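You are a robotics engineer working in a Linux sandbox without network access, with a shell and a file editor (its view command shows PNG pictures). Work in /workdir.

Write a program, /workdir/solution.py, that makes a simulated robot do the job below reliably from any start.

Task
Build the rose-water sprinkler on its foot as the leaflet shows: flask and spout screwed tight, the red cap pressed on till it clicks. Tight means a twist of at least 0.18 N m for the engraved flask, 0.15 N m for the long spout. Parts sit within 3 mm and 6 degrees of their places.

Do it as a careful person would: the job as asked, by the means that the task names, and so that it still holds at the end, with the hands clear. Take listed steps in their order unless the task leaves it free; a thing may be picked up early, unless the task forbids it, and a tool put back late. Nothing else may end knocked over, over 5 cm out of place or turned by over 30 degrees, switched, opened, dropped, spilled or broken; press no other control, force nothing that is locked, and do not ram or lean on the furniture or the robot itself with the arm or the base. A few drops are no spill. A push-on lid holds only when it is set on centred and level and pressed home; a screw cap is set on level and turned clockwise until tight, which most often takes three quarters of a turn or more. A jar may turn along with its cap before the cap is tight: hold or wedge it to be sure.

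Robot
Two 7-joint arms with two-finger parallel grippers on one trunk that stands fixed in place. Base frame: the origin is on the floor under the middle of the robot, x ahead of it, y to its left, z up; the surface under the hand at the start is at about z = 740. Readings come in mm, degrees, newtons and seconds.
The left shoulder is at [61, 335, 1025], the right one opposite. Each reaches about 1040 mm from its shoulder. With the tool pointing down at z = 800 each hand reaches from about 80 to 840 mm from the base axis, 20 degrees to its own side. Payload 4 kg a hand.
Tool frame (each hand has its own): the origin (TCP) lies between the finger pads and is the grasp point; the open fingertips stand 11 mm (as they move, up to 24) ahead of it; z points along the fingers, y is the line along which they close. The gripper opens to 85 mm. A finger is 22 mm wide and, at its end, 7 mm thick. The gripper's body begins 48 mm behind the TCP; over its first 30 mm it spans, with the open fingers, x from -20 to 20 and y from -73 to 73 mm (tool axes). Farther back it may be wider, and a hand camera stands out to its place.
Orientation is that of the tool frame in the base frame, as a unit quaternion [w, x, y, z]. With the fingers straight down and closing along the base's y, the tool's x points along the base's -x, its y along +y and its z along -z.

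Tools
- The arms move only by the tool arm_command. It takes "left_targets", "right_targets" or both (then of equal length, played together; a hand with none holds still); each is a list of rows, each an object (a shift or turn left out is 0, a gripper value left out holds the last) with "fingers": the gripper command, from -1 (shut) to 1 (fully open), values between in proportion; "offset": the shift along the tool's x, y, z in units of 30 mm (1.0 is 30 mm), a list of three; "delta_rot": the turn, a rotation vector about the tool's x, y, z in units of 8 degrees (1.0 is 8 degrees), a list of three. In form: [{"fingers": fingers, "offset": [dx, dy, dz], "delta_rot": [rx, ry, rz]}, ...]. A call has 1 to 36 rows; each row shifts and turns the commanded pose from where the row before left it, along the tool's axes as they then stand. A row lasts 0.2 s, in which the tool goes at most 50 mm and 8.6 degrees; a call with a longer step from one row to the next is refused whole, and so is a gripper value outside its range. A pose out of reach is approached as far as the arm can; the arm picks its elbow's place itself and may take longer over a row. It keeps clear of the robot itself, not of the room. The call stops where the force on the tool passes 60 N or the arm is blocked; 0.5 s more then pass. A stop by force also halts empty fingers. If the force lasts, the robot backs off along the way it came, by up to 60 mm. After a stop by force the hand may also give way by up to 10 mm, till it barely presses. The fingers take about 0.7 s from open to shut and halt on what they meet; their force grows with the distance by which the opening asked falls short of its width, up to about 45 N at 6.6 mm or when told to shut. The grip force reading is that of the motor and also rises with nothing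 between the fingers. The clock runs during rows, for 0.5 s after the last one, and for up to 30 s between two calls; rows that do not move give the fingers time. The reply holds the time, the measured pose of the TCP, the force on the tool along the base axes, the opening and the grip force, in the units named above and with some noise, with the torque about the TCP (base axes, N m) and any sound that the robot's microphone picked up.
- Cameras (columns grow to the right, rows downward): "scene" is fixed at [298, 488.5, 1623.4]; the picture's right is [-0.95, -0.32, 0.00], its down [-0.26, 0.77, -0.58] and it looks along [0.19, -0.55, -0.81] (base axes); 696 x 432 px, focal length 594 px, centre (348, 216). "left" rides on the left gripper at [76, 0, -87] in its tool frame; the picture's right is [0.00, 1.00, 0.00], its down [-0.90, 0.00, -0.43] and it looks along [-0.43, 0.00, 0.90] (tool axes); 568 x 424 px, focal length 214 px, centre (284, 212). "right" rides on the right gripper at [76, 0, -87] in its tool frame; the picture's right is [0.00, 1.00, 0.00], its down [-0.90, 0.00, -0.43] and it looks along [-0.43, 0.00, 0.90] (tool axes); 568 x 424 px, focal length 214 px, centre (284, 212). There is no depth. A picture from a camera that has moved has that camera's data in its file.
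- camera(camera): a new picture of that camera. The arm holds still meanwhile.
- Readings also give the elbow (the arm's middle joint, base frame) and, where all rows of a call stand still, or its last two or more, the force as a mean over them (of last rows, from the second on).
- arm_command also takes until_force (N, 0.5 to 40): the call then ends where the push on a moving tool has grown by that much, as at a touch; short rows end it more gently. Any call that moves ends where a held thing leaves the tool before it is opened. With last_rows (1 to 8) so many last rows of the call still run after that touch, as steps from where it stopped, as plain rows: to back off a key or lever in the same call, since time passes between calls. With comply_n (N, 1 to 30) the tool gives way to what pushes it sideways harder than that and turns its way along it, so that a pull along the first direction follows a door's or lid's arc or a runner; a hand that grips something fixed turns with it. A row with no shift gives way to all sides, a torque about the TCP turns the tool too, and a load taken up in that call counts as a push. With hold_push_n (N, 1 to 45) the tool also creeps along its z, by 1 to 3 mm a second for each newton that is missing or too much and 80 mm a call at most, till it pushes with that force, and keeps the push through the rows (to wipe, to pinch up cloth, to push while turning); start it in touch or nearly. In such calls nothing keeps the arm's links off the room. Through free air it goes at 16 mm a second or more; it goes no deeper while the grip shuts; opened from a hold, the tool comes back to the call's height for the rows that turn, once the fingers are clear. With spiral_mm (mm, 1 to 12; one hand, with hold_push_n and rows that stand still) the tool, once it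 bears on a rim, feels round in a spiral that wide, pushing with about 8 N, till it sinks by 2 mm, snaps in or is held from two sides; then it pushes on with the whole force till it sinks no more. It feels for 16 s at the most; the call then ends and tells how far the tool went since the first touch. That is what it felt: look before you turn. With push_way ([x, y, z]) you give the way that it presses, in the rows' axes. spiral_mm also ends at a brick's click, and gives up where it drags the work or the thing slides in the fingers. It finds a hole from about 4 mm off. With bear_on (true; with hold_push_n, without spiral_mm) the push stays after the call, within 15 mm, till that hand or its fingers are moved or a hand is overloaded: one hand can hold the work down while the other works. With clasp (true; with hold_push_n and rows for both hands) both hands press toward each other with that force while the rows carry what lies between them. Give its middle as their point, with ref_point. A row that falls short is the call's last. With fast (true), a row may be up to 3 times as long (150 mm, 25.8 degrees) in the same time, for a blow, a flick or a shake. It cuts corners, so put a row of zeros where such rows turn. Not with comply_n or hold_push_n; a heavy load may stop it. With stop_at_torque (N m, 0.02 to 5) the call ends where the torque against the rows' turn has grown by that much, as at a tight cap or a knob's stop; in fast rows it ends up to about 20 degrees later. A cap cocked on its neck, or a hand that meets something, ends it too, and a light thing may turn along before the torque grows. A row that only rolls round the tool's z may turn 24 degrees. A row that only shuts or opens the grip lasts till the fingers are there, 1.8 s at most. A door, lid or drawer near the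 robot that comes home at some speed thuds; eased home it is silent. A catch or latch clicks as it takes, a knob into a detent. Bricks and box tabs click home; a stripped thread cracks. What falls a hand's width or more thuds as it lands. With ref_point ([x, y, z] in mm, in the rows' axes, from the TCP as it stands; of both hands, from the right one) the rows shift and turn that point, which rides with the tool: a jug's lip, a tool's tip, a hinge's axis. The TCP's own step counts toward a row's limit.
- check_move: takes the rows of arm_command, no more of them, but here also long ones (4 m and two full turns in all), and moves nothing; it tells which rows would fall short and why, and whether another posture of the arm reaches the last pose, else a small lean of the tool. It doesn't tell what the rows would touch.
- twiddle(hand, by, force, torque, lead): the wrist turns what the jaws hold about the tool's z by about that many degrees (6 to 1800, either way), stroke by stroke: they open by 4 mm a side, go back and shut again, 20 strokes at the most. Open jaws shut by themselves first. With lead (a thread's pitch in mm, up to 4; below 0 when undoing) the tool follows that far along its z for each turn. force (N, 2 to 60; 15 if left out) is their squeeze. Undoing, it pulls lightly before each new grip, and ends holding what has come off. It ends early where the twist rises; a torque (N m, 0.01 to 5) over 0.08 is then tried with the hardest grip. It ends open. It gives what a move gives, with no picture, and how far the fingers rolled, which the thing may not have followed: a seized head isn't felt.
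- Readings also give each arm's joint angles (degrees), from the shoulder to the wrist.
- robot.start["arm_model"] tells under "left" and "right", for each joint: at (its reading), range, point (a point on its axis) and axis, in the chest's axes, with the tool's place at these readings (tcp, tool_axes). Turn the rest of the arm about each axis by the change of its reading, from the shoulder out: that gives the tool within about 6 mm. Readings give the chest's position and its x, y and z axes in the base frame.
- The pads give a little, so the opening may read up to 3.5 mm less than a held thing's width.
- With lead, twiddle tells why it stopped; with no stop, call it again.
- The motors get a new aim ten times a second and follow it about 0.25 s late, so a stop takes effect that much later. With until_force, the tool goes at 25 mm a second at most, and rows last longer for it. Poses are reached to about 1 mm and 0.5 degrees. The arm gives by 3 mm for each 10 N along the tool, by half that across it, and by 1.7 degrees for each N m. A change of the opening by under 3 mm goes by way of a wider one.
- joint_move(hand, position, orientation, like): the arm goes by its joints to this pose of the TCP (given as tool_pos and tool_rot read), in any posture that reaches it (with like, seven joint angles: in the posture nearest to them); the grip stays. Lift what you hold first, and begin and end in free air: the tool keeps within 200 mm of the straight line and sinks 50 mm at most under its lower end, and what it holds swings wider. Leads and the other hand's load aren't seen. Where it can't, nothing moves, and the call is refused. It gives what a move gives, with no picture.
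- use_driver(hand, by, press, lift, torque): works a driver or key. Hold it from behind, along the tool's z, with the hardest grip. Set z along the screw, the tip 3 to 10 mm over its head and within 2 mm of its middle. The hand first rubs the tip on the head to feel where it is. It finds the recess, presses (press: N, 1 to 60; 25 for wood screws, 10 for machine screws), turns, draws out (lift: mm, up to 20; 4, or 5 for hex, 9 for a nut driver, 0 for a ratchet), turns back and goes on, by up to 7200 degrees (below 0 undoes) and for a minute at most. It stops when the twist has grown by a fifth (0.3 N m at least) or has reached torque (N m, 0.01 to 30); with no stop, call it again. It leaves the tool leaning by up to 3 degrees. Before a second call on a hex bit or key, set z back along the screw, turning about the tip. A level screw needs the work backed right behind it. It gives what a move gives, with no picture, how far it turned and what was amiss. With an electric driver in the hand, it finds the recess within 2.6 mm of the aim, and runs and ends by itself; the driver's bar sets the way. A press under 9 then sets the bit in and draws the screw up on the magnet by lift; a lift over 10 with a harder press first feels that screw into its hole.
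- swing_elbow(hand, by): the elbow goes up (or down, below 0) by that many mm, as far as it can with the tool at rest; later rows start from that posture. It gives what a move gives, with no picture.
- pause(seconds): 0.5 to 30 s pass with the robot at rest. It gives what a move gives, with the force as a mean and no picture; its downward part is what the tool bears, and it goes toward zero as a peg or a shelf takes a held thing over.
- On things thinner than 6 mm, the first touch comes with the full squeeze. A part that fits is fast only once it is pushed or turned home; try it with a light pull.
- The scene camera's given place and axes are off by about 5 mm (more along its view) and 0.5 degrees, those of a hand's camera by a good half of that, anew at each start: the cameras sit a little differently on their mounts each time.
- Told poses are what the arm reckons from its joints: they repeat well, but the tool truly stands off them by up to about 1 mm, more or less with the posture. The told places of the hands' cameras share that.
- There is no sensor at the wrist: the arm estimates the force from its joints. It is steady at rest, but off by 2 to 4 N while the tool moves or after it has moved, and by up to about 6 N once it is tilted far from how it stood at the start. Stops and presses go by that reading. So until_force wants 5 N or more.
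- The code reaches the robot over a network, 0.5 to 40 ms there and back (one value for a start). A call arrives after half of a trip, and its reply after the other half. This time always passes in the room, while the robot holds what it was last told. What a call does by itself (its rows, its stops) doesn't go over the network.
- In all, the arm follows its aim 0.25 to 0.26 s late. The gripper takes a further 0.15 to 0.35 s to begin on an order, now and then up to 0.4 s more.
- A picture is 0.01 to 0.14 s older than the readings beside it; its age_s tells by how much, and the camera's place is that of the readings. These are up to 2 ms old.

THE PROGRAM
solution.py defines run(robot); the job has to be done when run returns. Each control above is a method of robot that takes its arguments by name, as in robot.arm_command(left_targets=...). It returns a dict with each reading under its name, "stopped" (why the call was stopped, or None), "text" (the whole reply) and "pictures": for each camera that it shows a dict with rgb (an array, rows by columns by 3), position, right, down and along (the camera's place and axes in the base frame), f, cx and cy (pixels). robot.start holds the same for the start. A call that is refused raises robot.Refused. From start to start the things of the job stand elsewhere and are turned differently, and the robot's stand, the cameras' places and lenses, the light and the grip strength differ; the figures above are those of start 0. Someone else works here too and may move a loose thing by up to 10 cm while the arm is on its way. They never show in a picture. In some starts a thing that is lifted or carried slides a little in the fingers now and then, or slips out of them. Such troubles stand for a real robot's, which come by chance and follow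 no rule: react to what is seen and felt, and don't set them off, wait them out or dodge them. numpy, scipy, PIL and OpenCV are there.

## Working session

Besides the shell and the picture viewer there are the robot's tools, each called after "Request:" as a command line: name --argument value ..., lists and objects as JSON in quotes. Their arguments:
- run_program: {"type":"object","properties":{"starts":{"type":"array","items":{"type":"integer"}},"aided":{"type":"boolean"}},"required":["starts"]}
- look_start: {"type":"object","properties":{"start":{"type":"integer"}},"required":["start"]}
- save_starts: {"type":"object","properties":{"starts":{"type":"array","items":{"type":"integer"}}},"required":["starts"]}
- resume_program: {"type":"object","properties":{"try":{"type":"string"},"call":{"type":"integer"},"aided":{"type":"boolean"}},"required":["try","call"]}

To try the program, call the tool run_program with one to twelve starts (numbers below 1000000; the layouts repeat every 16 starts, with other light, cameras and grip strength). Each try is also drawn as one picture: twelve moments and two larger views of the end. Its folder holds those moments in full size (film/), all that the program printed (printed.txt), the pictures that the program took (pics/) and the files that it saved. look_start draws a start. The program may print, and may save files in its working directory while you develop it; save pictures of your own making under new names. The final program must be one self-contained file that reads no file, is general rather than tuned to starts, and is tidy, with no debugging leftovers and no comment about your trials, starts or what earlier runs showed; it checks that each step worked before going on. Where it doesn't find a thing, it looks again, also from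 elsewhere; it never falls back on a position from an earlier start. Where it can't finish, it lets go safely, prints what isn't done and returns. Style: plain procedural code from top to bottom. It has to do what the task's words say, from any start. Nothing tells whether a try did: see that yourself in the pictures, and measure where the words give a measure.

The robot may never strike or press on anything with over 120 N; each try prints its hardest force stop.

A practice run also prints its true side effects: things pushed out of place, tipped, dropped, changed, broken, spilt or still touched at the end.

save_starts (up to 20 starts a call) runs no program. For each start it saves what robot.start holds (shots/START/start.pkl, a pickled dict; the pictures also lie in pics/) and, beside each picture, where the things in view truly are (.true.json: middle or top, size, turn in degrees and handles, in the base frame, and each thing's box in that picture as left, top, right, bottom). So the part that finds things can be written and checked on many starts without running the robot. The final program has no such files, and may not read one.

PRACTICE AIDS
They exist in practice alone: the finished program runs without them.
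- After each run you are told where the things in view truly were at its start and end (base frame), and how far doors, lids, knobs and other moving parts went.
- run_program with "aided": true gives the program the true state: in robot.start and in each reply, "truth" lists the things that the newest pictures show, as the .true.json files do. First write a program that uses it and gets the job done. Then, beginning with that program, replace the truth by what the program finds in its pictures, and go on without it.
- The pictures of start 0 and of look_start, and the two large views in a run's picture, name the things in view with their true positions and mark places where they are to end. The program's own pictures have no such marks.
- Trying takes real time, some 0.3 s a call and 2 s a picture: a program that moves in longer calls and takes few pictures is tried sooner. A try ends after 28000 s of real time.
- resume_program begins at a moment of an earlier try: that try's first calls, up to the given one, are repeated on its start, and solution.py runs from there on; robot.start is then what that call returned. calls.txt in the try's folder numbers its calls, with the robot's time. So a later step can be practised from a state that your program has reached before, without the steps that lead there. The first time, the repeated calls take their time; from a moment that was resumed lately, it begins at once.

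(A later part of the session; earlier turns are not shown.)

View /workdir/v/a.png

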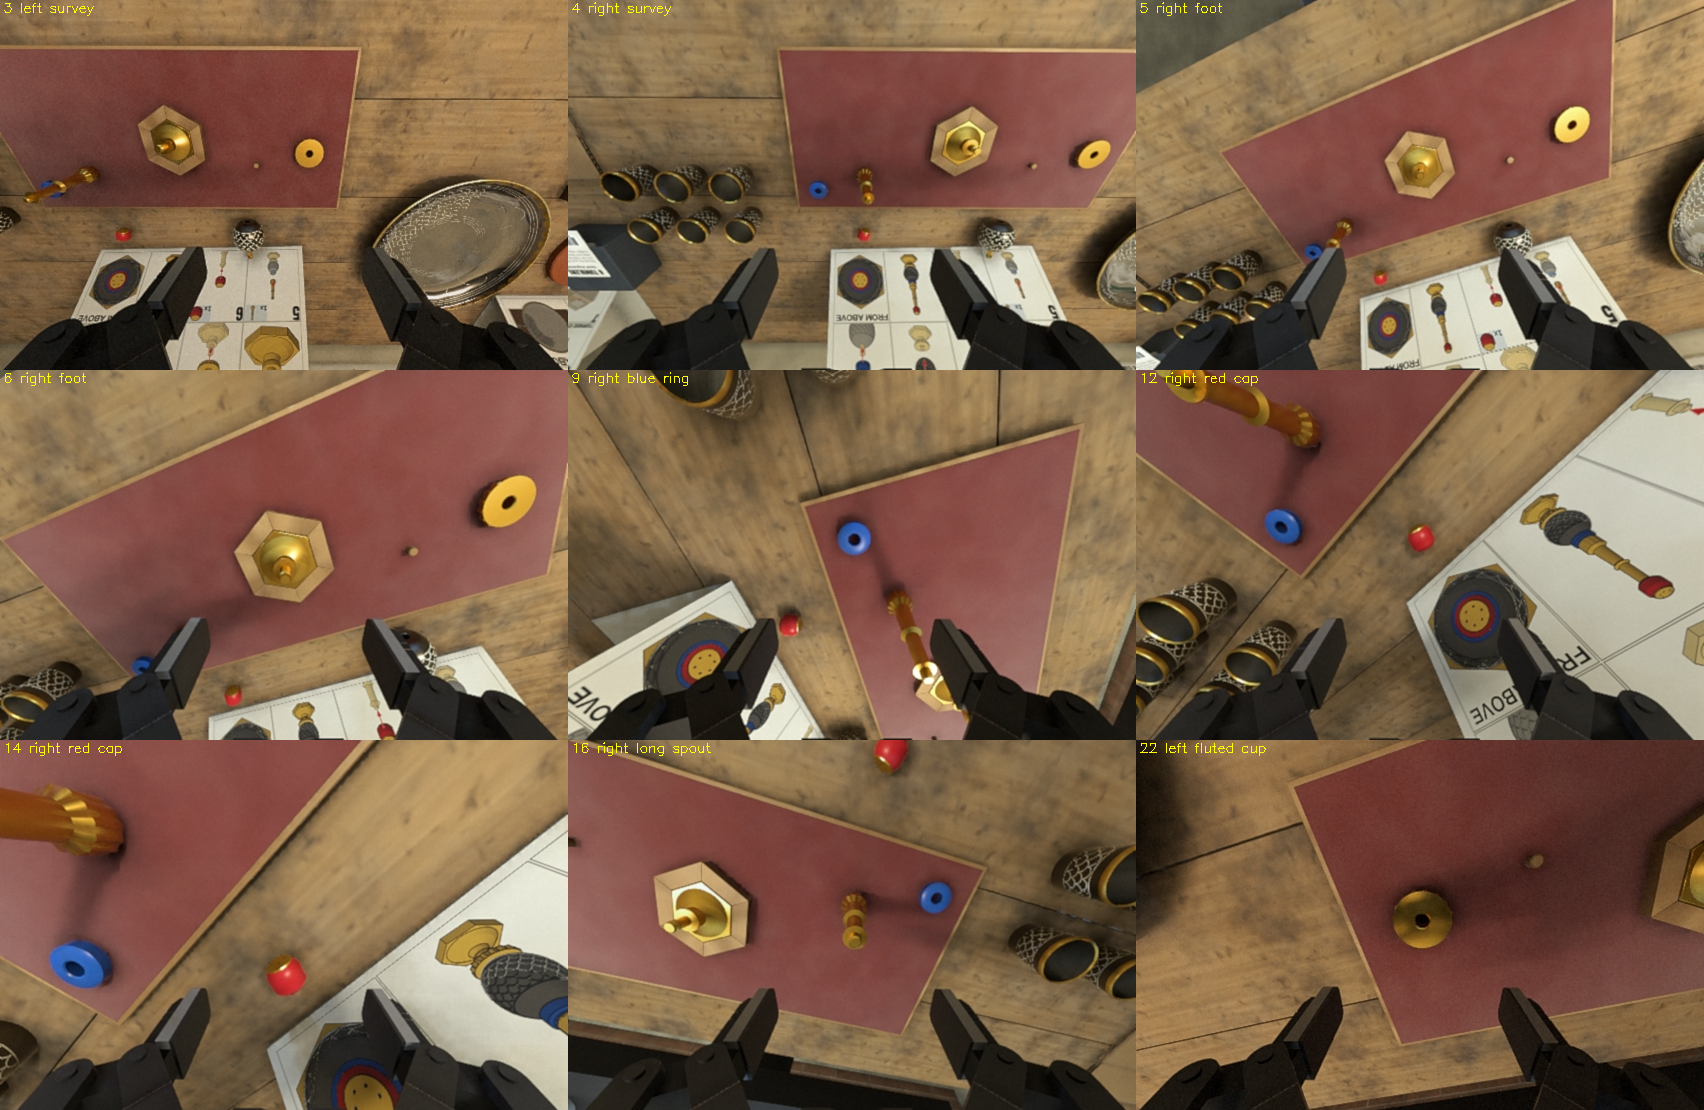

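View /workdir/v/b.png

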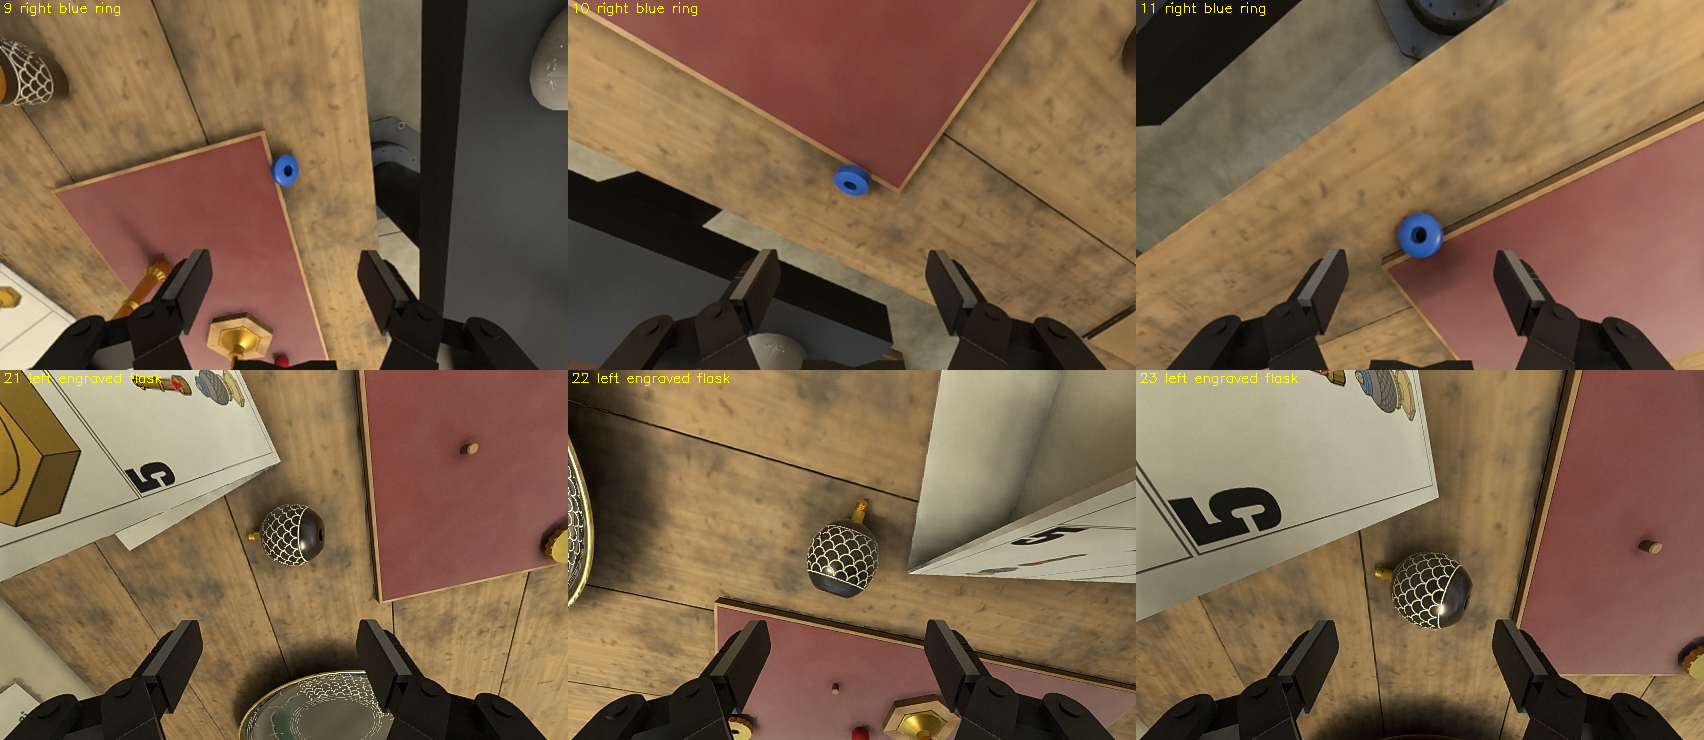

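Request:
run_program --starts '[16,17,19,20,21,22,23,27,28,29,30,31]' --aided true

```text
start 16: the program ran to its end; ended at 129 s after 54 calls; force stops 0; side effects: none; picture: runs/012_start16/film.png
truly, at the start (base frame, mm): fluted cup middle [458.0, -109.0, 758.0], turned -166.0 degrees; blue ring middle [350.0, 29.0, 746.0], turned -165.0 degrees; engraved flask middle [455.0, 191.0, 792.0], turned -103.0 degrees; long spout middle [565.0, -170.0, 806.0], turned -90.0 degrees; red cap middle [419.0, 45.0, 764.0], turned -128.0 degrees; sprinkler foot middle [515.0, -20.0, 779.0], turned -90.0 degrees; tumbler middle [575.0, -382.0, 769.0], turned -90.0 degrees; red work board middle [515.0, -20.0, 751.0], turned -90.0 degrees; tumbler middle [656.0, -382.0, 769.0], turned -90.0 degrees; tumbler middle [575.0, -463.0, 769.0], turned -90.0 degrees; tumbler middle [656.0, -463.0, 769.0], turned -90.0 degrees; sprinkler leaflet middle [845.0, -78.0, 873.0], turned -89.0 degrees; tumbler middle [575.0, -544.0, 769.0], turned -90.0 degrees; tumbler middle [656.0, -544.0, 769.0], turned -90.0 degrees; unfinished tray middle [725.0, 475.0, 761.0], turned -150.0 degrees
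truly, at the end (base frame, mm): fluted cup middle [458.0, -109.0, 758.0], turned -166.0 degrees; blue ring middle [350.0, 29.0, 746.0], turned -165.0 degrees; engraved flask middle [455.0, 191.0, 792.0], turned -103.0 degrees; long spout middle [565.0, -170.0, 806.0], turned -90.0 degrees; red cap middle [419.0, 45.0, 764.0], turned -128.0 degrees; tumbler middle [575.0, -463.0, 769.0], turned -90.0 degrees; brown carton left bottom flap middle [388.0, -690.0, 748.0], turned to 0.0 degrees (shut 90.0, open 0.0); tumbler middle [575.0, -544.0, 769.0], turned -90.0 degrees; tumbler middle [575.0, -382.0, 769.0], turned -90.0 degrees; brown carton left wall middle [465.0, -690.0, 748.0], turned to 2.0 degrees (shut 90.0, open 0.0); brown carton front bottom flap middle [384.0, -720.0, 742.0], turned to 0.0 degrees (shut 90.0, open 0.0); brown carton middle [465.0, -720.0, 742.0], turned -90.0 degrees; brown carton left top flap middle [542.0, -690.0, 748.0], turned to 0.0 degrees (shut 90.0, open 0.0); tumbler middle [656.0, -463.0, 769.0], turned -90.0 degrees; tumbler middle [656.0, -544.0, 769.0], turned -90.0 degrees; tumbler middle [656.0, -382.0, 769.0], turned -90.0 degrees
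truly, parts that move: brown carton left bottom flap turns from 90 (shut) to 0 (open) degrees: 0 at the start, 0 to 0 on the way, 0 at the end; brown carton left wall turns from 90 (shut) to 0 (open) degrees: 2 at the start, 2 to 2 on the way, 2 at the end; brown carton front bottom flap turns from 90 (shut) to 0 (open) degrees: 0 at the start, 0 to 0 on the way, 0 at the end; brown carton left top flap turns from 90 (shut) to 0 (open) degrees: 0 at the start, 0 to 0 on the way, 0 at the end

start 17: the program ran to its end; ended at 140 s after 58 calls; force stops 0; side effects: none; picture: runs/012_start17/film.png
truly, at the start (base frame, mm): fluted cup middle [315.0, 208.0, 758.0], turned 38.0 degrees; blue ring middle [417.0, -13.0, 758.0], turned -152.0 degrees; engraved flask middle [533.0, 40.0, 792.0], turned 180.0 degrees; long spout middle [465.0, -70.0, 806.0], turned -90.0 degrees; red cap middle [341.0, -164.0, 764.0], turned -14.0 degrees; tumbler middle [556.0, -282.0, 769.0], turned -90.0 degrees; tumbler middle [475.0, -282.0, 769.0], turned -90.0 degrees; tumbler middle [556.0, -363.0, 769.0], turned -90.0 degrees; tumbler middle [475.0, -363.0, 769.0], turned -90.0 degrees; sprinkler foot middle [415.0, 80.0, 779.0], turned -90.0 degrees; red work board middle [415.0, 80.0, 751.0], turned -90.0 degrees; sprinkler leaflet middle [748.0, 54.0, 873.0], turned -108.0 degrees; tumbler middle [556.0, -444.0, 769.0], turned -90.0 degrees; tumbler middle [475.0, -444.0, 769.0], turned -90.0 degrees
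truly, at the end (base frame, mm): fluted cup middle [315.0, 208.0, 758.0], turned 38.0 degrees; blue ring middle [417.0, -13.0, 758.0], turned -152.0 degrees; engraved flask middle [490.0, -18.0, 792.0], turned 153.0 degrees; long spout middle [465.0, -70.0, 806.0], turned -90.0 degrees; red cap middle [341.0, -164.0, 764.0], turned -14.0 degrees; tumbler middle [475.0, -444.0, 769.0], turned -90.0 degrees; brown carton left wall middle [365.0, -590.0, 748.0], turned to 2.0 degrees (shut 90.0, open 0.0); brown carton left bottom flap middle [288.0, -590.0, 748.0], turned to 0.0 degrees (shut 90.0, open 0.0); tumbler middle [475.0, -363.0, 769.0], turned -90.0 degrees; brown carton left top flap middle [443.0, -590.0, 748.0], turned to 0.0 degrees (shut 90.0, open 0.0); brown carton middle [365.0, -620.0, 742.0], turned -90.0 degrees; brown carton front bottom flap middle [284.0, -620.0, 742.0], turned to 0.0 degrees (shut 90.0, open 0.0); brown carton front top flap middle [447.0, -620.0, 742.0], turned to 0.0 degrees (shut 90.0, open 0.0); tumbler middle [556.0, -444.0, 769.0], turned -90.0 degrees; tumbler middle [475.0, -282.0, 769.0], turned -90.0 degrees; shipping label middle [593.0, -570.0, 815.0], turned -90.0 degrees
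truly, parts that move: brown carton left wall turns from 90 (shut) to 0 (open) degrees: 2 at the start, 2 to 2 on the way, 2 at the end; brown carton left bottom flap turns from 90 (shut) to 0 (open) degrees: 0 at the start, 0 to 0 on the way, 0 at the end; brown carton left top flap turns from 90 (shut) to 0 (open) degrees: 0 at the start, 0 to 0 on the way, 0 at the end; brown carton front bottom flap turns from 90 (shut) to 0 (open) degrees: 0 at the start, 0 to 0 on the way, 0 at the end; brown carton front top flap turns from 90 (shut) to 0 (open) degrees: 0 at the start, 0 to 0 on the way, 0 at the end

start 19: the program ran to its end; ended at 133 s after 58 calls; force stops 0; side effects: none; picture: runs/012_start19/film.png
truly, at the start (base frame, mm): fluted cup middle [545.0, -4.0, 758.0], turned -127.0 degrees; blue ring middle [511.0, 104.0, 758.0], turned 13.0 degrees; engraved flask middle [368.0, 157.0, 792.0], turned -173.0 degrees; long spout middle [515.0, -120.0, 806.0], turned -90.0 degrees; red cap middle [382.0, -212.0, 764.0], turned 91.0 degrees; tumbler middle [525.0, -332.0, 769.0], turned -90.0 degrees; tumbler middle [606.0, -332.0, 769.0], turned -90.0 degrees; tumbler middle [525.0, -413.0, 769.0], turned -90.0 degrees; tumbler middle [606.0, -413.0, 769.0], turned -90.0 degrees; tumbler middle [525.0, -494.0, 769.0], turned -90.0 degrees; sprinkler foot middle [465.0, 30.0, 779.0], turned -90.0 degrees; tumbler middle [606.0, -494.0, 769.0], turned -90.0 degrees; red work board middle [465.0, 30.0, 751.0], turned -90.0 degrees; sprinkler leaflet middle [772.0, -35.0, 873.0], turned -102.0 degrees; shipping label middle [643.0, -620.0, 815.0], turned -90.0 degrees
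truly, at the end (base frame, mm): fluted cup middle [545.0, -4.0, 758.0], turned -127.0 degrees; blue ring middle [511.0, 104.0, 758.0], turned 13.0 degrees; engraved flask middle [368.0, 157.0, 792.0], turned -173.0 degrees; long spout middle [515.0, -120.0, 806.0], turned -90.0 degrees; red cap middle [382.0, -212.0, 764.0], turned 91.0 degrees; brown carton left bottom flap middle [338.0, -640.0, 748.0], turned to 0.0 degrees (shut 90.0, open 0.0); tumbler middle [525.0, -494.0, 769.0], turned -90.0 degrees; tumbler middle [525.0, -413.0, 769.0], turned -90.0 degrees; brown carton left wall middle [415.0, -640.0, 748.0], turned to 2.0 degrees (shut 90.0, open 0.0); brown carton front bottom flap middle [334.0, -670.0, 742.0], turned to 0.0 degrees (shut 90.0, open 0.0); tumbler middle [525.0, -332.0, 769.0], turned -90.0 degrees; brown carton middle [415.0, -670.0, 742.0], turned -90.0 degrees; brown carton left top flap middle [493.0, -640.0, 748.0], turned to 0.0 degrees (shut 90.0, open 0.0); tumbler middle [606.0, -494.0, 769.0], turned -90.0 degrees; tumbler middle [606.0, -413.0, 769.0], turned -90.0 degrees; brown carton front top flap middle [497.0, -670.0, 742.0], turned to 0.0 degrees (shut 90.0, open 0.0)
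truly, parts that move: brown carton left wall turns from 90 (shut) to 0 (open) degrees: 2 at the start, 2 to 2 on the way, 2 at the end; brown carton left bottom flap turns from 90 (shut) to 0 (open) degrees: 0 at the start, 0 to 0 on the way, 0 at the end; brown carton left top flap turns from 90 (shut) to 0 (open) degrees: 0 at the start, 0 to 0 on the way, 0 at the end; brown carton front bottom flap turns from 90 (shut) to 0 (open) degrees: 0 at the start, 0 to 0 on the way, 0 at the end; brown carton front top flap turns from 90 (shut) to 0 (open) degrees: 0 at the start, 0 to 0 on the way, 0 at the end

start 20: the program ran to its end; ended at 146 s after 60 calls; force stops 0; side effects: none; picture: runs/012_start20/film.png
truly, at the start (base frame, mm): fluted cup middle [360.0, -142.0, 758.0], turned 58.0 degrees; blue ring middle [511.0, -31.0, 758.0], turned -93.0 degrees; engraved flask middle [498.0, 75.0, 792.0], turned 36.0 degrees; long spout middle [465.0, -220.0, 806.0], turned -90.0 degrees; red cap middle [593.0, -88.0, 752.0], turned 92.0 degrees; sprinkler foot middle [415.0, -70.0, 779.0], turned -90.0 degrees; tumbler middle [475.0, -432.0, 769.0], turned -90.0 degrees; red work board middle [415.0, -70.0, 751.0], turned -90.0 degrees; sprinkler leaflet middle [748.0, -98.0, 873.0], turned -70.0 degrees; tumbler middle [556.0, -432.0, 769.0], turned -90.0 degrees; tumbler middle [475.0, -513.0, 769.0], turned -90.0 degrees; tumbler middle [556.0, -513.0, 769.0], turned -90.0 degrees; tumbler middle [475.0, -594.0, 769.0], turned -90.0 degrees; tumbler middle [556.0, -594.0, 769.0], turned -90.0 degrees; unfinished tray middle [625.0, 425.0, 761.0], turned -150.0 degrees
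truly, at the end (base frame, mm): fluted cup middle [390.0, -230.0, 758.0], turned 52.0 degrees; blue ring middle [511.0, -31.0, 758.0], turned -93.0 degrees; engraved flask middle [498.0, 75.0, 792.0], turned 36.0 degrees; long spout middle [465.0, -220.0, 806.0], turned -90.0 degrees; red cap middle [593.0, -88.0, 752.0], turned 92.0 degrees; tumbler middle [475.0, -432.0, 769.0], turned -90.0 degrees; tumbler middle [475.0, -513.0, 769.0], turned -90.0 degrees; tumbler middle [475.0, -594.0, 769.0], turned -90.0 degrees; tumbler middle [556.0, -432.0, 769.0], turned -90.0 degrees; tumbler middle [556.0, -513.0, 769.0], turned -90.0 degrees; tumbler middle [556.0, -594.0, 769.0], turned -90.0 degrees; brown carton left wall middle [365.0, -740.0, 748.0], turned to 2.0 degrees (shut 90.0, open 0.0); brown carton left bottom flap middle [288.0, -740.0, 748.0], turned to 0.0 degrees (shut 90.0, open 0.0); brown carton left top flap middle [443.0, -740.0, 748.0], turned to 0.0 degrees (shut 90.0, open 0.0); unfinished tray middle [625.0, 425.0, 761.0], turned -150.0 degrees; brown carton middle [365.0, -770.0, 742.0], turned -90.0 degrees
truly, parts that move: brown carton left wall turns from 90 (shut) to 0 (open) degrees: 2 at the start, 2 to 2 on the way, 2 at the end; brown carton left bottom flap turns from 90 (shut) to 0 (open) degrees: 0 at the start, 0 to 0 on the way, 0 at the end; brown carton left top flap turns from 90 (shut) to 0 (open) degrees: 0 at the start, 0 to 0 on the way, 0 at the end; brown carton front bottom flap turns from 90 (shut) to 0 (open) degrees: 0 at the start, 0 to 0 on the way, 0 at the end

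start 21: the program ran to its end; ended at 140 s after 60 calls; force stops 0; side effects: none; picture: runs/012_start21/film.png
truly, at the start (base frame, mm): fluted cup middle [382.0, 253.0, 758.0], turned -52.0 degrees; blue ring middle [538.0, -26.0, 758.0], turned 108.0 degrees; engraved flask middle [675.0, 75.0, 766.0], turned -86.0 degrees; long spout middle [515.0, -70.0, 806.0], turned -90.0 degrees; red cap middle [525.0, -175.0, 764.0], turned -83.0 degrees; tumbler middle [525.0, -282.0, 769.0], turned -90.0 degrees; tumbler middle [606.0, -282.0, 769.0], turned -90.0 degrees; sprinkler foot middle [465.0, 80.0, 779.0], turned -90.0 degrees; tumbler middle [525.0, -363.0, 769.0], turned -90.0 degrees; tumbler middle [606.0, -363.0, 769.0], turned -90.0 degrees; red work board middle [465.0, 80.0, 751.0], turned -90.0 degrees; tumbler middle [525.0, -444.0, 769.0], turned -90.0 degrees; tumbler middle [606.0, -444.0, 769.0], turned -90.0 degrees; sprinkler leaflet middle [804.0, 107.0, 873.0], turned -88.0 degrees
truly, at the end (base frame, mm): fluted cup middle [382.0, 253.0, 758.0], turned -52.0 degrees; blue ring middle [538.0, -26.0, 758.0], turned 108.0 degrees; engraved flask middle [675.0, 75.0, 766.0], turned -86.0 degrees; long spout middle [515.0, -70.0, 806.0], turned -90.0 degrees; red cap middle [525.0, -175.0, 764.0], turned -83.0 degrees; brown carton left bottom flap middle [338.0, -590.0, 748.0], turned to 0.0 degrees (shut 90.0, open 0.0); brown carton left wall middle [415.0, -590.0, 748.0], turned to 2.0 degrees (shut 90.0, open 0.0); brown carton front bottom flap middle [334.0, -620.0, 742.0], turned to 0.0 degrees (shut 90.0, open 0.0); tumbler middle [525.0, -444.0, 769.0], turned -90.0 degrees; brown carton middle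 [415.0, -620.0, 742.0], turned -90.0 degrees; tumbler middle [525.0, -363.0, 769.0], turned -90.0 degrees; brown carton left top flap middle [493.0, -590.0, 748.0], turned to 0.0 degrees (shut 90.0, open 0.0); brown carton front top flap middle [497.0, -620.0, 742.0], turned to 0.0 degrees (shut 90.0, open 0.0); tumbler middle [525.0, -282.0, 769.0], turned -90.0 degrees; tumbler middle [606.0, -444.0, 769.0], turned -90.0 degrees; shipping label middle [643.0, -570.0, 815.0], turned -90.0 degrees
truly, parts that move: brown carton left top flap turns from 90 (shut) to 0 (open) degrees: 0 at the start, 0 to 0 on the way, 0 at the end; brown carton left bottom flap turns from 90 (shut) to 0 (open) degrees: 0 at the start, 0 to 0 on the way, 0 at the end; brown carton left wall turns from 90 (shut) to 0 (open) degrees: 2 at the start, 2 to 2 on the way, 2 at the end; brown carton front bottom flap turns from 90 (shut) to 0 (open) degrees: 0 at the start, 0 to 0 on the way, 0 at the end; brown carton front top flap turns from 90 (shut) to 0 (open) degrees: 0 at the start, 0 to 0 on the way, 0 at the end

start 22: the program ran to its end; ended at 146 s after 56 calls; force stops 0; side effects: none; picture: runs/012_start22/film.png
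truly, at the start (base frame, mm): fluted cup middle [454.0, 81.0, 758.0], turned -135.0 degrees; blue ring middle [619.0, -162.0, 758.0], turned -51.0 degrees; engraved flask middle [711.0, -14.0, 781.0], turned 68.0 degrees; long spout middle [615.0, -220.0, 806.0], turned -90.0 degrees; red cap middle [467.0, -65.0, 764.0], turned 16.0 degrees; sprinkler foot middle [565.0, -70.0, 779.0], turned -90.0 degrees; tumbler middle [625.0, -432.0, 769.0], turned -90.0 degrees; red work board middle [565.0, -70.0, 751.0], turned -90.0 degrees; tumbler middle [625.0, -513.0, 769.0], turned -90.0 degrees; tumbler middle [706.0, -432.0, 769.0], turned -90.0 degrees; tumbler middle [706.0, -513.0, 769.0], turned -90.0 degrees; tumbler middle [625.0, -594.0, 769.0], turned -90.0 degrees; tumbler middle [706.0, -594.0, 769.0], turned -90.0 degrees
truly, at the end (base frame, mm): fluted cup middle [454.0, 81.0, 758.0], turned -135.0 degrees; blue ring middle [619.0, -162.0, 758.0], turned -51.0 degrees; engraved flask middle [711.0, -14.0, 781.0], turned 68.0 degrees; long spout middle [615.0, -220.0, 806.0], turned -90.0 degrees; red cap middle [467.0, -65.0, 764.0], turned 16.0 degrees; tumbler middle [625.0, -432.0, 769.0], turned -90.0 degrees; tumbler middle [625.0, -513.0, 769.0], turned -90.0 degrees; brown carton left bottom flap middle [438.0, -740.0, 748.0], turned to 0.0 degrees (shut 90.0, open 0.0); tumbler middle [625.0, -594.0, 769.0], turned -90.0 degrees; brown carton front bottom flap middle [434.0, -770.0, 742.0], turned to 0.0 degrees (shut 90.0, open 0.0); brown carton left wall middle [515.0, -740.0, 748.0], turned to 2.0 degrees (shut 90.0, open 0.0); brown carton middle [515.0, -770.0, 742.0], turned -90.0 degrees
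truly, parts that move: brown carton left bottom flap turns from 90 (shut) to 0 (open) degrees: 0 at the start, 0 to 0 on the way, 0 at the end; brown carton front bottom flap turns from 90 (shut) to 0 (open) degrees: 0 at the start, 0 to 0 on the way, 0 at the end; brown carton left wall turns from 90 (shut) to 0 (open) degrees: 2 at the start, 2 to 2 on the way, 2 at the end

start 23: the program ran to its end; ended at 132 s after 56 calls; force stops 0; side effects: none; picture: runs/012_start23/film.png
truly, at the start (base frame, mm): fluted cup middle [553.0, 143.0, 758.0], turned 89.0 degrees; blue ring middle [668.0, -29.0, 746.0], turned -143.0 degrees; engraved flask middle [696.0, -213.0, 767.0], turned 91.0 degrees; long spout middle [565.0, -220.0, 806.0], turned -90.0 degrees; red cap middle [425.0, -62.0, 764.0], turned -91.0 degrees; tumbler middle [575.0, -432.0, 769.0], turned -90.0 degrees; sprinkler foot middle [515.0, -70.0, 779.0], turned -90.0 degrees; red work board middle [515.0, -70.0, 751.0], turned -90.0 degrees; tumbler middle [656.0, -432.0, 769.0], turned -90.0 degrees; tumbler middle [575.0, -513.0, 769.0], turned -90.0 degrees; unfinished tray middle [725.0, 425.0, 761.0], turned -150.0 degrees; tumbler middle [656.0, -513.0, 769.0], turned -90.0 degrees; tumbler middle [575.0, -594.0, 769.0], turned -90.0 degrees
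truly, at the end (base frame, mm): fluted cup middle [553.0, 143.0, 758.0], turned 89.0 degrees; engraved flask middle [696.0, -213.0, 767.0], turned 91.0 degrees; long spout middle [565.0, -220.0, 806.0], turned -90.0 degrees; red cap middle [425.0, -62.0, 764.0], turned -91.0 degrees; tumbler middle [575.0, -432.0, 769.0], turned -90.0 degrees; tumbler middle [575.0, -513.0, 769.0], turned -90.0 degrees; tumbler middle [575.0, -594.0, 769.0], turned -90.0 degrees; brown carton left bottom flap middle [388.0, -740.0, 748.0], turned to 0.0 degrees (shut 90.0, open 0.0); brown carton left wall middle [465.0, -740.0, 748.0], turned to 2.0 degrees (shut 90.0, open 0.0); brown carton front bottom flap middle [384.0, -770.0, 742.0], turned to 0.0 degrees (shut 90.0, open 0.0); tumbler middle [656.0, -432.0, 769.0], turned -90.0 degrees; tumbler middle [656.0, -513.0, 769.0], turned -90.0 degrees; brown carton middle [465.0, -770.0, 742.0], turned -90.0 degrees; tumbler middle [656.0, -594.0, 769.0], turned -90.0 degrees; brown carton left top flap middle [543.0, -740.0, 748.0], turned to 0.0 degrees (shut 90.0, open 0.0)
truly, parts that move: brown carton left bottom flap turns from 90 (shut) to 0 (open) degrees: 0 at the start, 0 to 0 on the way, 0 at the end; brown carton left top flap turns from 90 (shut) to 0 (open) degrees: 0 at the start, 0 to 0 on the way, 0 at the end; brown carton left wall turns from 90 (shut) to 0 (open) degrees: 2 at the start, 2 to 2 on the way, 2 at the end; brown carton front bottom flap turns from 90 (shut) to 0 (open) degrees: 0 at the start, 0 to 0 on the way, 0 at the end

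start 27: the program ran to its end; ended at 146 s after 56 calls; force stops 0; side effects: none; picture: runs/012_start27/film.png
truly, at the start (base frame, mm): fluted cup middle [535.0, -158.0, 758.0], turned 164.0 degrees; blue ring middle [375.0, -178.0, 758.0], turned -80.0 degrees; engraved flask middle [379.0, 146.0, 792.0], turned 1.0 degrees; long spout middle [515.0, -220.0, 806.0], turned -90.0 degrees; red cap middle [363.0, -391.0, 753.0], turned -58.0 degrees; tumbler middle [525.0, -432.0, 769.0], turned -90.0 degrees; tumbler middle [525.0, -513.0, 769.0], turned -90.0 degrees; sprinkler foot middle [465.0, -70.0, 779.0], turned -90.0 degrees; tumbler middle [606.0, -432.0, 769.0], turned -90.0 degrees; red work board middle [465.0, -70.0, 751.0], turned -90.0 degrees; tumbler middle [606.0, -513.0, 769.0], turned -90.0 degrees; tumbler middle [525.0, -594.0, 769.0], turned -90.0 degrees; sprinkler leaflet middle [768.0, -98.0, 873.0], turned -79.0 degrees; tumbler middle [606.0, -594.0, 769.0], turned -90.0 degrees; shipping label middle [643.0, -720.0, 815.0], turned -90.0 degrees
truly, at the end (base frame, mm): fluted cup middle [535.0, -158.0, 758.0], turned 164.0 degrees; blue ring middle [375.0, -178.0, 758.0], turned -80.0 degrees; engraved flask middle [379.0, 146.0, 792.0], turned 1.0 degrees; long spout middle [515.0, -220.0, 806.0], turned -90.0 degrees; red cap middle [363.0, -391.0, 753.0], turned -58.0 degrees; tumbler middle [525.0, -432.0, 769.0], turned -90.0 degrees; tumbler middle [525.0, -513.0, 769.0], turned -90.0 degrees; tumbler middle [525.0, -594.0, 769.0], turned -90.0 degrees; tumbler middle [606.0, -432.0, 769.0], turned -90.0 degrees; tumbler middle [606.0, -513.0, 769.0], turned -90.0 degrees; brown carton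 left bottom flap middle [338.0, -740.0, 748.0], turned to 0.0 degrees (shut 90.0, open 0.0); brown carton left wall middle [415.0, -740.0, 748.0], turned to 2.0 degrees (shut 90.0, open 0.0); tumbler middle [606.0, -594.0, 769.0], turned -90.0 degrees; brown carton front bottom flap middle [334.0, -770.0, 742.0], turned to 0.0 degrees (shut 90.0, open 0.0); brown carton left top flap middle [493.0, -740.0, 748.0], turned to 0.0 degrees (shut 90.0, open 0.0); brown carton middle [415.0, -770.0, 742.0], turned -90.0 degrees
truly, parts that move: brown carton left wall turns from 90 (shut) to 0 (open) degrees: 2 at the start, 2 to 2 on the way, 2 at the end; brown carton left bottom flap turns from 90 (shut) to 0 (open) degrees: 0 at the start, 0 to 0 on the way, 0 at the end; brown carton left top flap turns from 90 (shut) to 0 (open) degrees: 0 at the start, 0 to 0 on the way, 0 at the end; brown carton front bottom flap turns from 90 (shut) to 0 (open) degrees: 0 at the start, 0 to 0 on the way, 0 at the end

start 28: the program ran to its end; ended at 147 s after 60 calls; force stops 0; side effects: none; picture: runs/012_start28/film.png
truly, at the start (base frame, mm): fluted cup middle [702.0, 75.0, 750.0], turned -175.0 degrees; blue ring middle [467.0, -275.0, 758.0], turned 151.0 degrees; engraved flask middle [670.0, -1.0, 792.0], turned -180.0 degrees; long spout middle [615.0, -220.0, 806.0], turned -90.0 degrees; red cap middle [554.0, -182.0, 764.0], turned -81.0 degrees; sprinkler foot middle [565.0, -70.0, 779.0], turned -90.0 degrees; red work board middle [565.0, -70.0, 751.0], turned -90.0 degrees; tumbler middle [625.0, -432.0, 769.0], turned -90.0 degrees; tumbler middle [625.0, -513.0, 769.0], turned -90.0 degrees; tumbler middle [706.0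, -513.0, 769.0], turned -90.0 degrees; sprinkler leaflet middle [866.0, -163.0, 873.0], turned -93.0 degrees; unfinished tray middle [775.0, 425.0, 761.0], turned -150.0 degrees; tumbler middle [625.0, -594.0, 769.0], turned -90.0 degrees
truly, at the end (base frame, mm): fluted cup middle [702.0, 75.0, 750.0], turned -175.0 degrees; blue ring middle [467.0, -275.0, 758.0], turned 151.0 degrees; engraved flask middle [670.0, -1.0, 792.0], turned -180.0 degrees; long spout middle [615.0, -220.0, 806.0], turned -90.0 degrees; red cap middle [554.0, -182.0, 764.0], turned -81.0 degrees; tumbler middle [625.0, -432.0, 769.0], turned -90.0 degrees; tumbler middle [625.0, -513.0, 769.0], turned -90.0 degrees; brown carton left bottom flap middle [438.0, -740.0, 748.0], turned to 0.0 degrees (shut 90.0, open 0.0); tumbler middle [625.0, -594.0, 769.0], turned -90.0 degrees; brown carton front bottom flap middle [434.0, -770.0, 742.0], turned to 0.0 degrees (shut 90.0, open 0.0); brown carton left wall middle [515.0, -740.0, 748.0], turned to 2.0 degrees (shut 90.0, open 0.0); brown carton middle [515.0, -770.0, 742.0], turned -90.0 degrees
truly, parts that move: brown carton left bottom flap turns from 90 (shut) to 0 (open) degrees: 0 at the start, 0 to 0 on the way, 0 at the end; brown carton front bottom flap turns from 90 (shut) to 0 (open) degrees: 0 at the start, 0 to 0 on the way, 0 at the end; brown carton left wall turns from 90 (shut) to 0 (open) degrees: 2 at the start, 2 to 2 on the way, 2 at the end

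start 29: the program ran to its end; ended at 142 s after 56 calls; force stops 0; side effects: none; picture: runs/012_start29/film.png
truly, at the start (base frame, mm): fluted cup middle [366.0, -102.0, 758.0], turned 54.0 degrees; blue ring middle [549.0, -111.0, 758.0], turned -149.0 degrees; engraved flask middle [545.0, 63.0, 792.0], turned -109.0 degrees; long spout middle [515.0, -220.0, 806.0], turned -90.0 degrees; red cap middle [348.0, 15.0, 764.0], turned 73.0 degrees; tumbler middle [525.0, -432.0, 769.0], turned -90.0 degrees; tumbler middle [606.0, -432.0, 769.0], turned -90.0 degrees; tumbler middle [525.0, -513.0, 769.0], turned -90.0 degrees; tumbler middle [606.0, -513.0, 769.0], turned -90.0 degrees; sprinkler foot middle [465.0, -70.0, 779.0], turned -90.0 degrees; tumbler middle [525.0, -594.0, 769.0], turned -90.0 degrees; red work board middle [465.0, -70.0, 751.0], turned -90.0 degrees; tumbler middle [606.0, -594.0, 769.0], turned -90.0 degrees; sprinkler leaflet middle [786.0, -187.0, 873.0], turned -80.0 degrees; unfinished tray middle [675.0, 425.0, 761.0], turned -150.0 degrees
truly, at the end (base frame, mm): fluted cup middle [366.0, -102.0, 758.0], turned 54.0 degrees; blue ring middle [549.0, -111.0, 758.0], turned -149.0 degrees; engraved flask middle [545.0, 63.0, 792.0], turned -109.0 degrees; long spout middle [515.0, -220.0, 806.0], turned -90.0 degrees; red cap middle [348.0, 15.0, 764.0], turned 73.0 degrees; tumbler middle [525.0, -432.0, 769.0], turned -90.0 degrees; tumbler middle [525.0, -513.0, 769.0], turned -90.0 degrees; tumbler middle [525.0, -594.0, 769.0], turned -90.0 degrees; tumbler middle [606.0, -432.0, 769.0], turned -90.0 degrees; tumbler middle [606.0, -513.0, 769.0], turned -90.0 degrees; brown carton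 left bottom flap middle [338.0, -740.0, 748.0], turned to 0.0 degrees (shut 90.0, open 0.0); brown carton left wall middle [415.0, -740.0, 748.0], turned to 2.0 degrees (shut 90.0, open 0.0); tumbler middle [606.0, -594.0, 769.0], turned -90.0 degrees; brown carton front bottom flap middle [334.0, -770.0, 742.0], turned to 0.0 degrees (shut 90.0, open 0.0); brown carton left top flap middle [493.0, -740.0, 748.0], turned to 0.0 degrees (shut 90.0, open 0.0); brown carton middle [415.0, -770.0, 742.0], turned -90.0 degrees
truly, parts that move: brown carton left bottom flap turns from 90 (shut) to 0 (open) degrees: 0 at the start, 0 to 0 on the way, 0 at the end; brown carton left wall turns from 90 (shut) to 0 (open) degrees: 2 at the start, 2 to 2 on the way, 2 at the end; brown carton front bottom flap turns from 90 (shut) to 0 (open) degrees: 0 at the start, 0 to 0 on the way, 0 at the end; brown carton left top flap turns from 90 (shut) to 0 (open) degrees: 0 at the start, 0 to 0 on the way, 0 at the end

start 30: the program ran to its end; ended at 135 s after 56 calls; force stops 0; side effects: none; picture: runs/012_start30/film.png
truly, at the start (base frame, mm): fluted cup middle [624.0, 31.0, 746.0], turned -108.0 degrees; blue ring middle [505.0, -204.0, 758.0], turned -129.0 degrees; engraved flask middle [351.0, 54.0, 792.0], turned 107.0 degrees; long spout middle [515.0, -120.0, 806.0], turned -90.0 degrees; red cap middle [603.0, -33.0, 752.0], turned 52.0 degrees; tumbler middle [525.0, -332.0, 769.0], turned -90.0 degrees; sprinkler foot middle [465.0, 30.0, 779.0], turned -90.0 degrees; tumbler middle [606.0, -332.0, 769.0], turned -90.0 degrees; red work board middle [465.0, 30.0, 751.0], turned -90.0 degrees; tumbler middle [525.0, -413.0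, 769.0], turned -90.0 degrees; tumbler middle [606.0, -413.0, 769.0], turned -90.0 degrees; tumbler middle [525.0, -494.0, 769.0], turned -90.0 degrees; tumbler middle [606.0, -494.0, 769.0], turned -90.0 degrees; sprinkler leaflet middle [793.0, -3.0, 873.0], turned -90.0 degrees
truly, at the end (base frame, mm): fluted cup middle [624.0, 31.0, 746.0], turned -108.0 degrees; blue ring middle [505.0, -204.0, 758.0], turned -129.0 degrees; engraved flask middle [351.0, 54.0, 792.0], turned 107.0 degrees; long spout middle [515.0, -120.0, 806.0], turned -90.0 degrees; red cap middle [662.0, -102.0, 752.0], turned 49.0 degrees; brown carton left bottom flap middle [338.0, -640.0, 748.0], turned to 0.0 degrees (shut 90.0, open 0.0); tumbler middle [525.0, -494.0, 769.0], turned -90.0 degrees; tumbler middle [525.0, -413.0, 769.0], turned -90.0 degrees; brown carton left wall middle [415.0, -640.0, 748.0], turned to 2.0 degrees (shut 90.0, open 0.0); brown carton front bottom flap middle [334.0, -670.0, 742.0], turned to 0.0 degrees (shut 90.0, open 0.0); tumbler middle [525.0, -332.0, 769.0], turned -90.0 degrees; brown carton middle [415.0, -670.0, 742.0], turned -90.0 degrees; brown carton left top flap middle [493.0, -640.0, 748.0], turned to 0.0 degrees (shut 90.0, open 0.0); tumbler middle [606.0, -494.0, 769.0], turned -90.0 degrees; tumbler middle [606.0, -413.0, 769.0], turned -90.0 degrees; brown carton front top flap middle [497.0, -670.0, 742.0], turned to 0.0 degrees (shut 90.0, open 0.0)
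truly, parts that move: brown carton left top flap turns from 90 (shut) to 0 (open) degrees: 0 at the start, 0 to 0 on the way, 0 at the end; brown carton left wall turns from 90 (shut) to 0 (open) degrees: 2 at the start, 2 to 2 on the way, 2 at the end; brown carton left bottom flap turns from 90 (shut) to 0 (open) degrees: 0 at the start, 0 to 0 on the way, 0 at the end; brown carton front bottom flap turns from 90 (shut) to 0 (open) degrees: 0 at the start, 0 to 0 on the way, 0 at the end; brown carton front top flap turns from 90 (shut) to 0 (open) degrees: 0 at the start, 0 to 0 on the way, 0 at the end

start 31: the program ran to its end; ended at 133 s after 60 calls; force stops 0; side effects: none; picture: runs/012_start31/film.png
truly, at the start (base frame, mm): fluted cup middle [646.0, 139.0, 758.0], turned -105.0 degrees; blue ring middle [663.0, -269.0, 746.0], turned 114.0 degrees; engraved flask middle [485.0, 114.0, 792.0], turned 70.0 degrees; long spout middle [615.0, -120.0, 806.0], turned -90.0 degrees; red cap middle [706.0, -97.0, 752.0], turned -179.0 degrees; sprinkler foot middle [565.0, 30.0, 779.0], turned -90.0 degrees; red work board middle [565.0, 30.0, 751.0], turned -90.0 degrees; tumbler middle [625.0, -332.0, 769.0], turned -90.0 degrees; tumbler middle [706.0, -332.0, 769.0], turned -90.0 degrees; tumbler middle [625.0, -413.0, 769.0], turned -90.0 degrees; tumbler middle [706.0, -413.0, 769.0], turned -90.0 degrees; tumbler middle [625.0, -494.0, 769.0], turned -90.0 degrees; tumbler middle [706.0, -494.0, 769.0], turned -90.0 degrees
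truly, at the end (base frame, mm): fluted cup middle [646.0, 139.0, 758.0], turned -105.0 degrees; blue ring middle [663.0, -269.0, 746.0], turned 114.0 degrees; engraved flask middle [485.0, 114.0, 792.0], turned 70.0 degrees; long spout middle [615.0, -120.0, 806.0], turned -90.0 degrees; red cap middle [706.0, -97.0, 752.0], turned -179.0 degrees; brown carton left bottom flap middle [438.0, -640.0, 748.0], turned to 0.0 degrees (shut 90.0, open 0.0); brown carton front bottom flap middle [434.0, -670.0, 742.0], turned to 0.0 degrees (shut 90.0, open 0.0); brown carton left wall middle [515.0, -640.0, 748.0], turned to 2.0 degrees (shut 90.0, open 0.0); brown carton middle [515.0, -670.0, 742.0], turned -90.0 degrees; tumbler middle [625.0, -494.0, 769.0], turned -90.0 degrees; tumbler middle [625.0, -413.0, 769.0], turned -90.0 degrees; tumbler middle [625.0, -332.0, 769.0], turned -90.0 degrees; brown carton left top flap middle [593.0, -640.0, 748.0], turned to 0.0 degrees (shut 90.0, open 0.0); brown carton front top flap middle [597.0, -670.0, 742.0], turned to 0.0 degrees (shut 90.0, open 0.0); brown carton back bottom flap middle [434.0, -810.0, 751.0], turned to 0.0 degrees (shut 90.0, open 0.0)
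truly, parts that move: brown carton left top flap turns from 90 (shut) to 0 (open) degrees: 0 at the start, 0 to 0 on the way, 0 at the end; brown carton left bottom flap turns from 90 (shut) to 0 (open) degrees: 0 at the start, 0 to 0 on the way, 0 at the end; brown carton front bottom flap turns from 90 (shut) to 0 (open) degrees: 0 at the start, 0 to 0 on the way, 0 at the end; brown carton left wall turns from 90 (shut) to 0 (open) degrees: 2 at the start, 2 to 2 on the way, 2 at the end; brown carton back bottom flap turns from 90 (shut) to 0 (open) degrees: 0 at the start, 0 to 0 on the way, 0 at the end; brown carton front top flap turns from 90 (shut) to 0 (open) degrees: 0 at the start, 0 to 0 on the way, 0 at the end
```

```bash
cd /workdir; grep -H "no way\|no view\|refused" runs/012*/log.txt | cut -c1-200; du -sh runs; df -h . | tail -1
```

```text
runs/012_start22/log.txt:no view engraved flask 2
563M	runs
/dev/vda        252G  2.0G   80G   3% /
```

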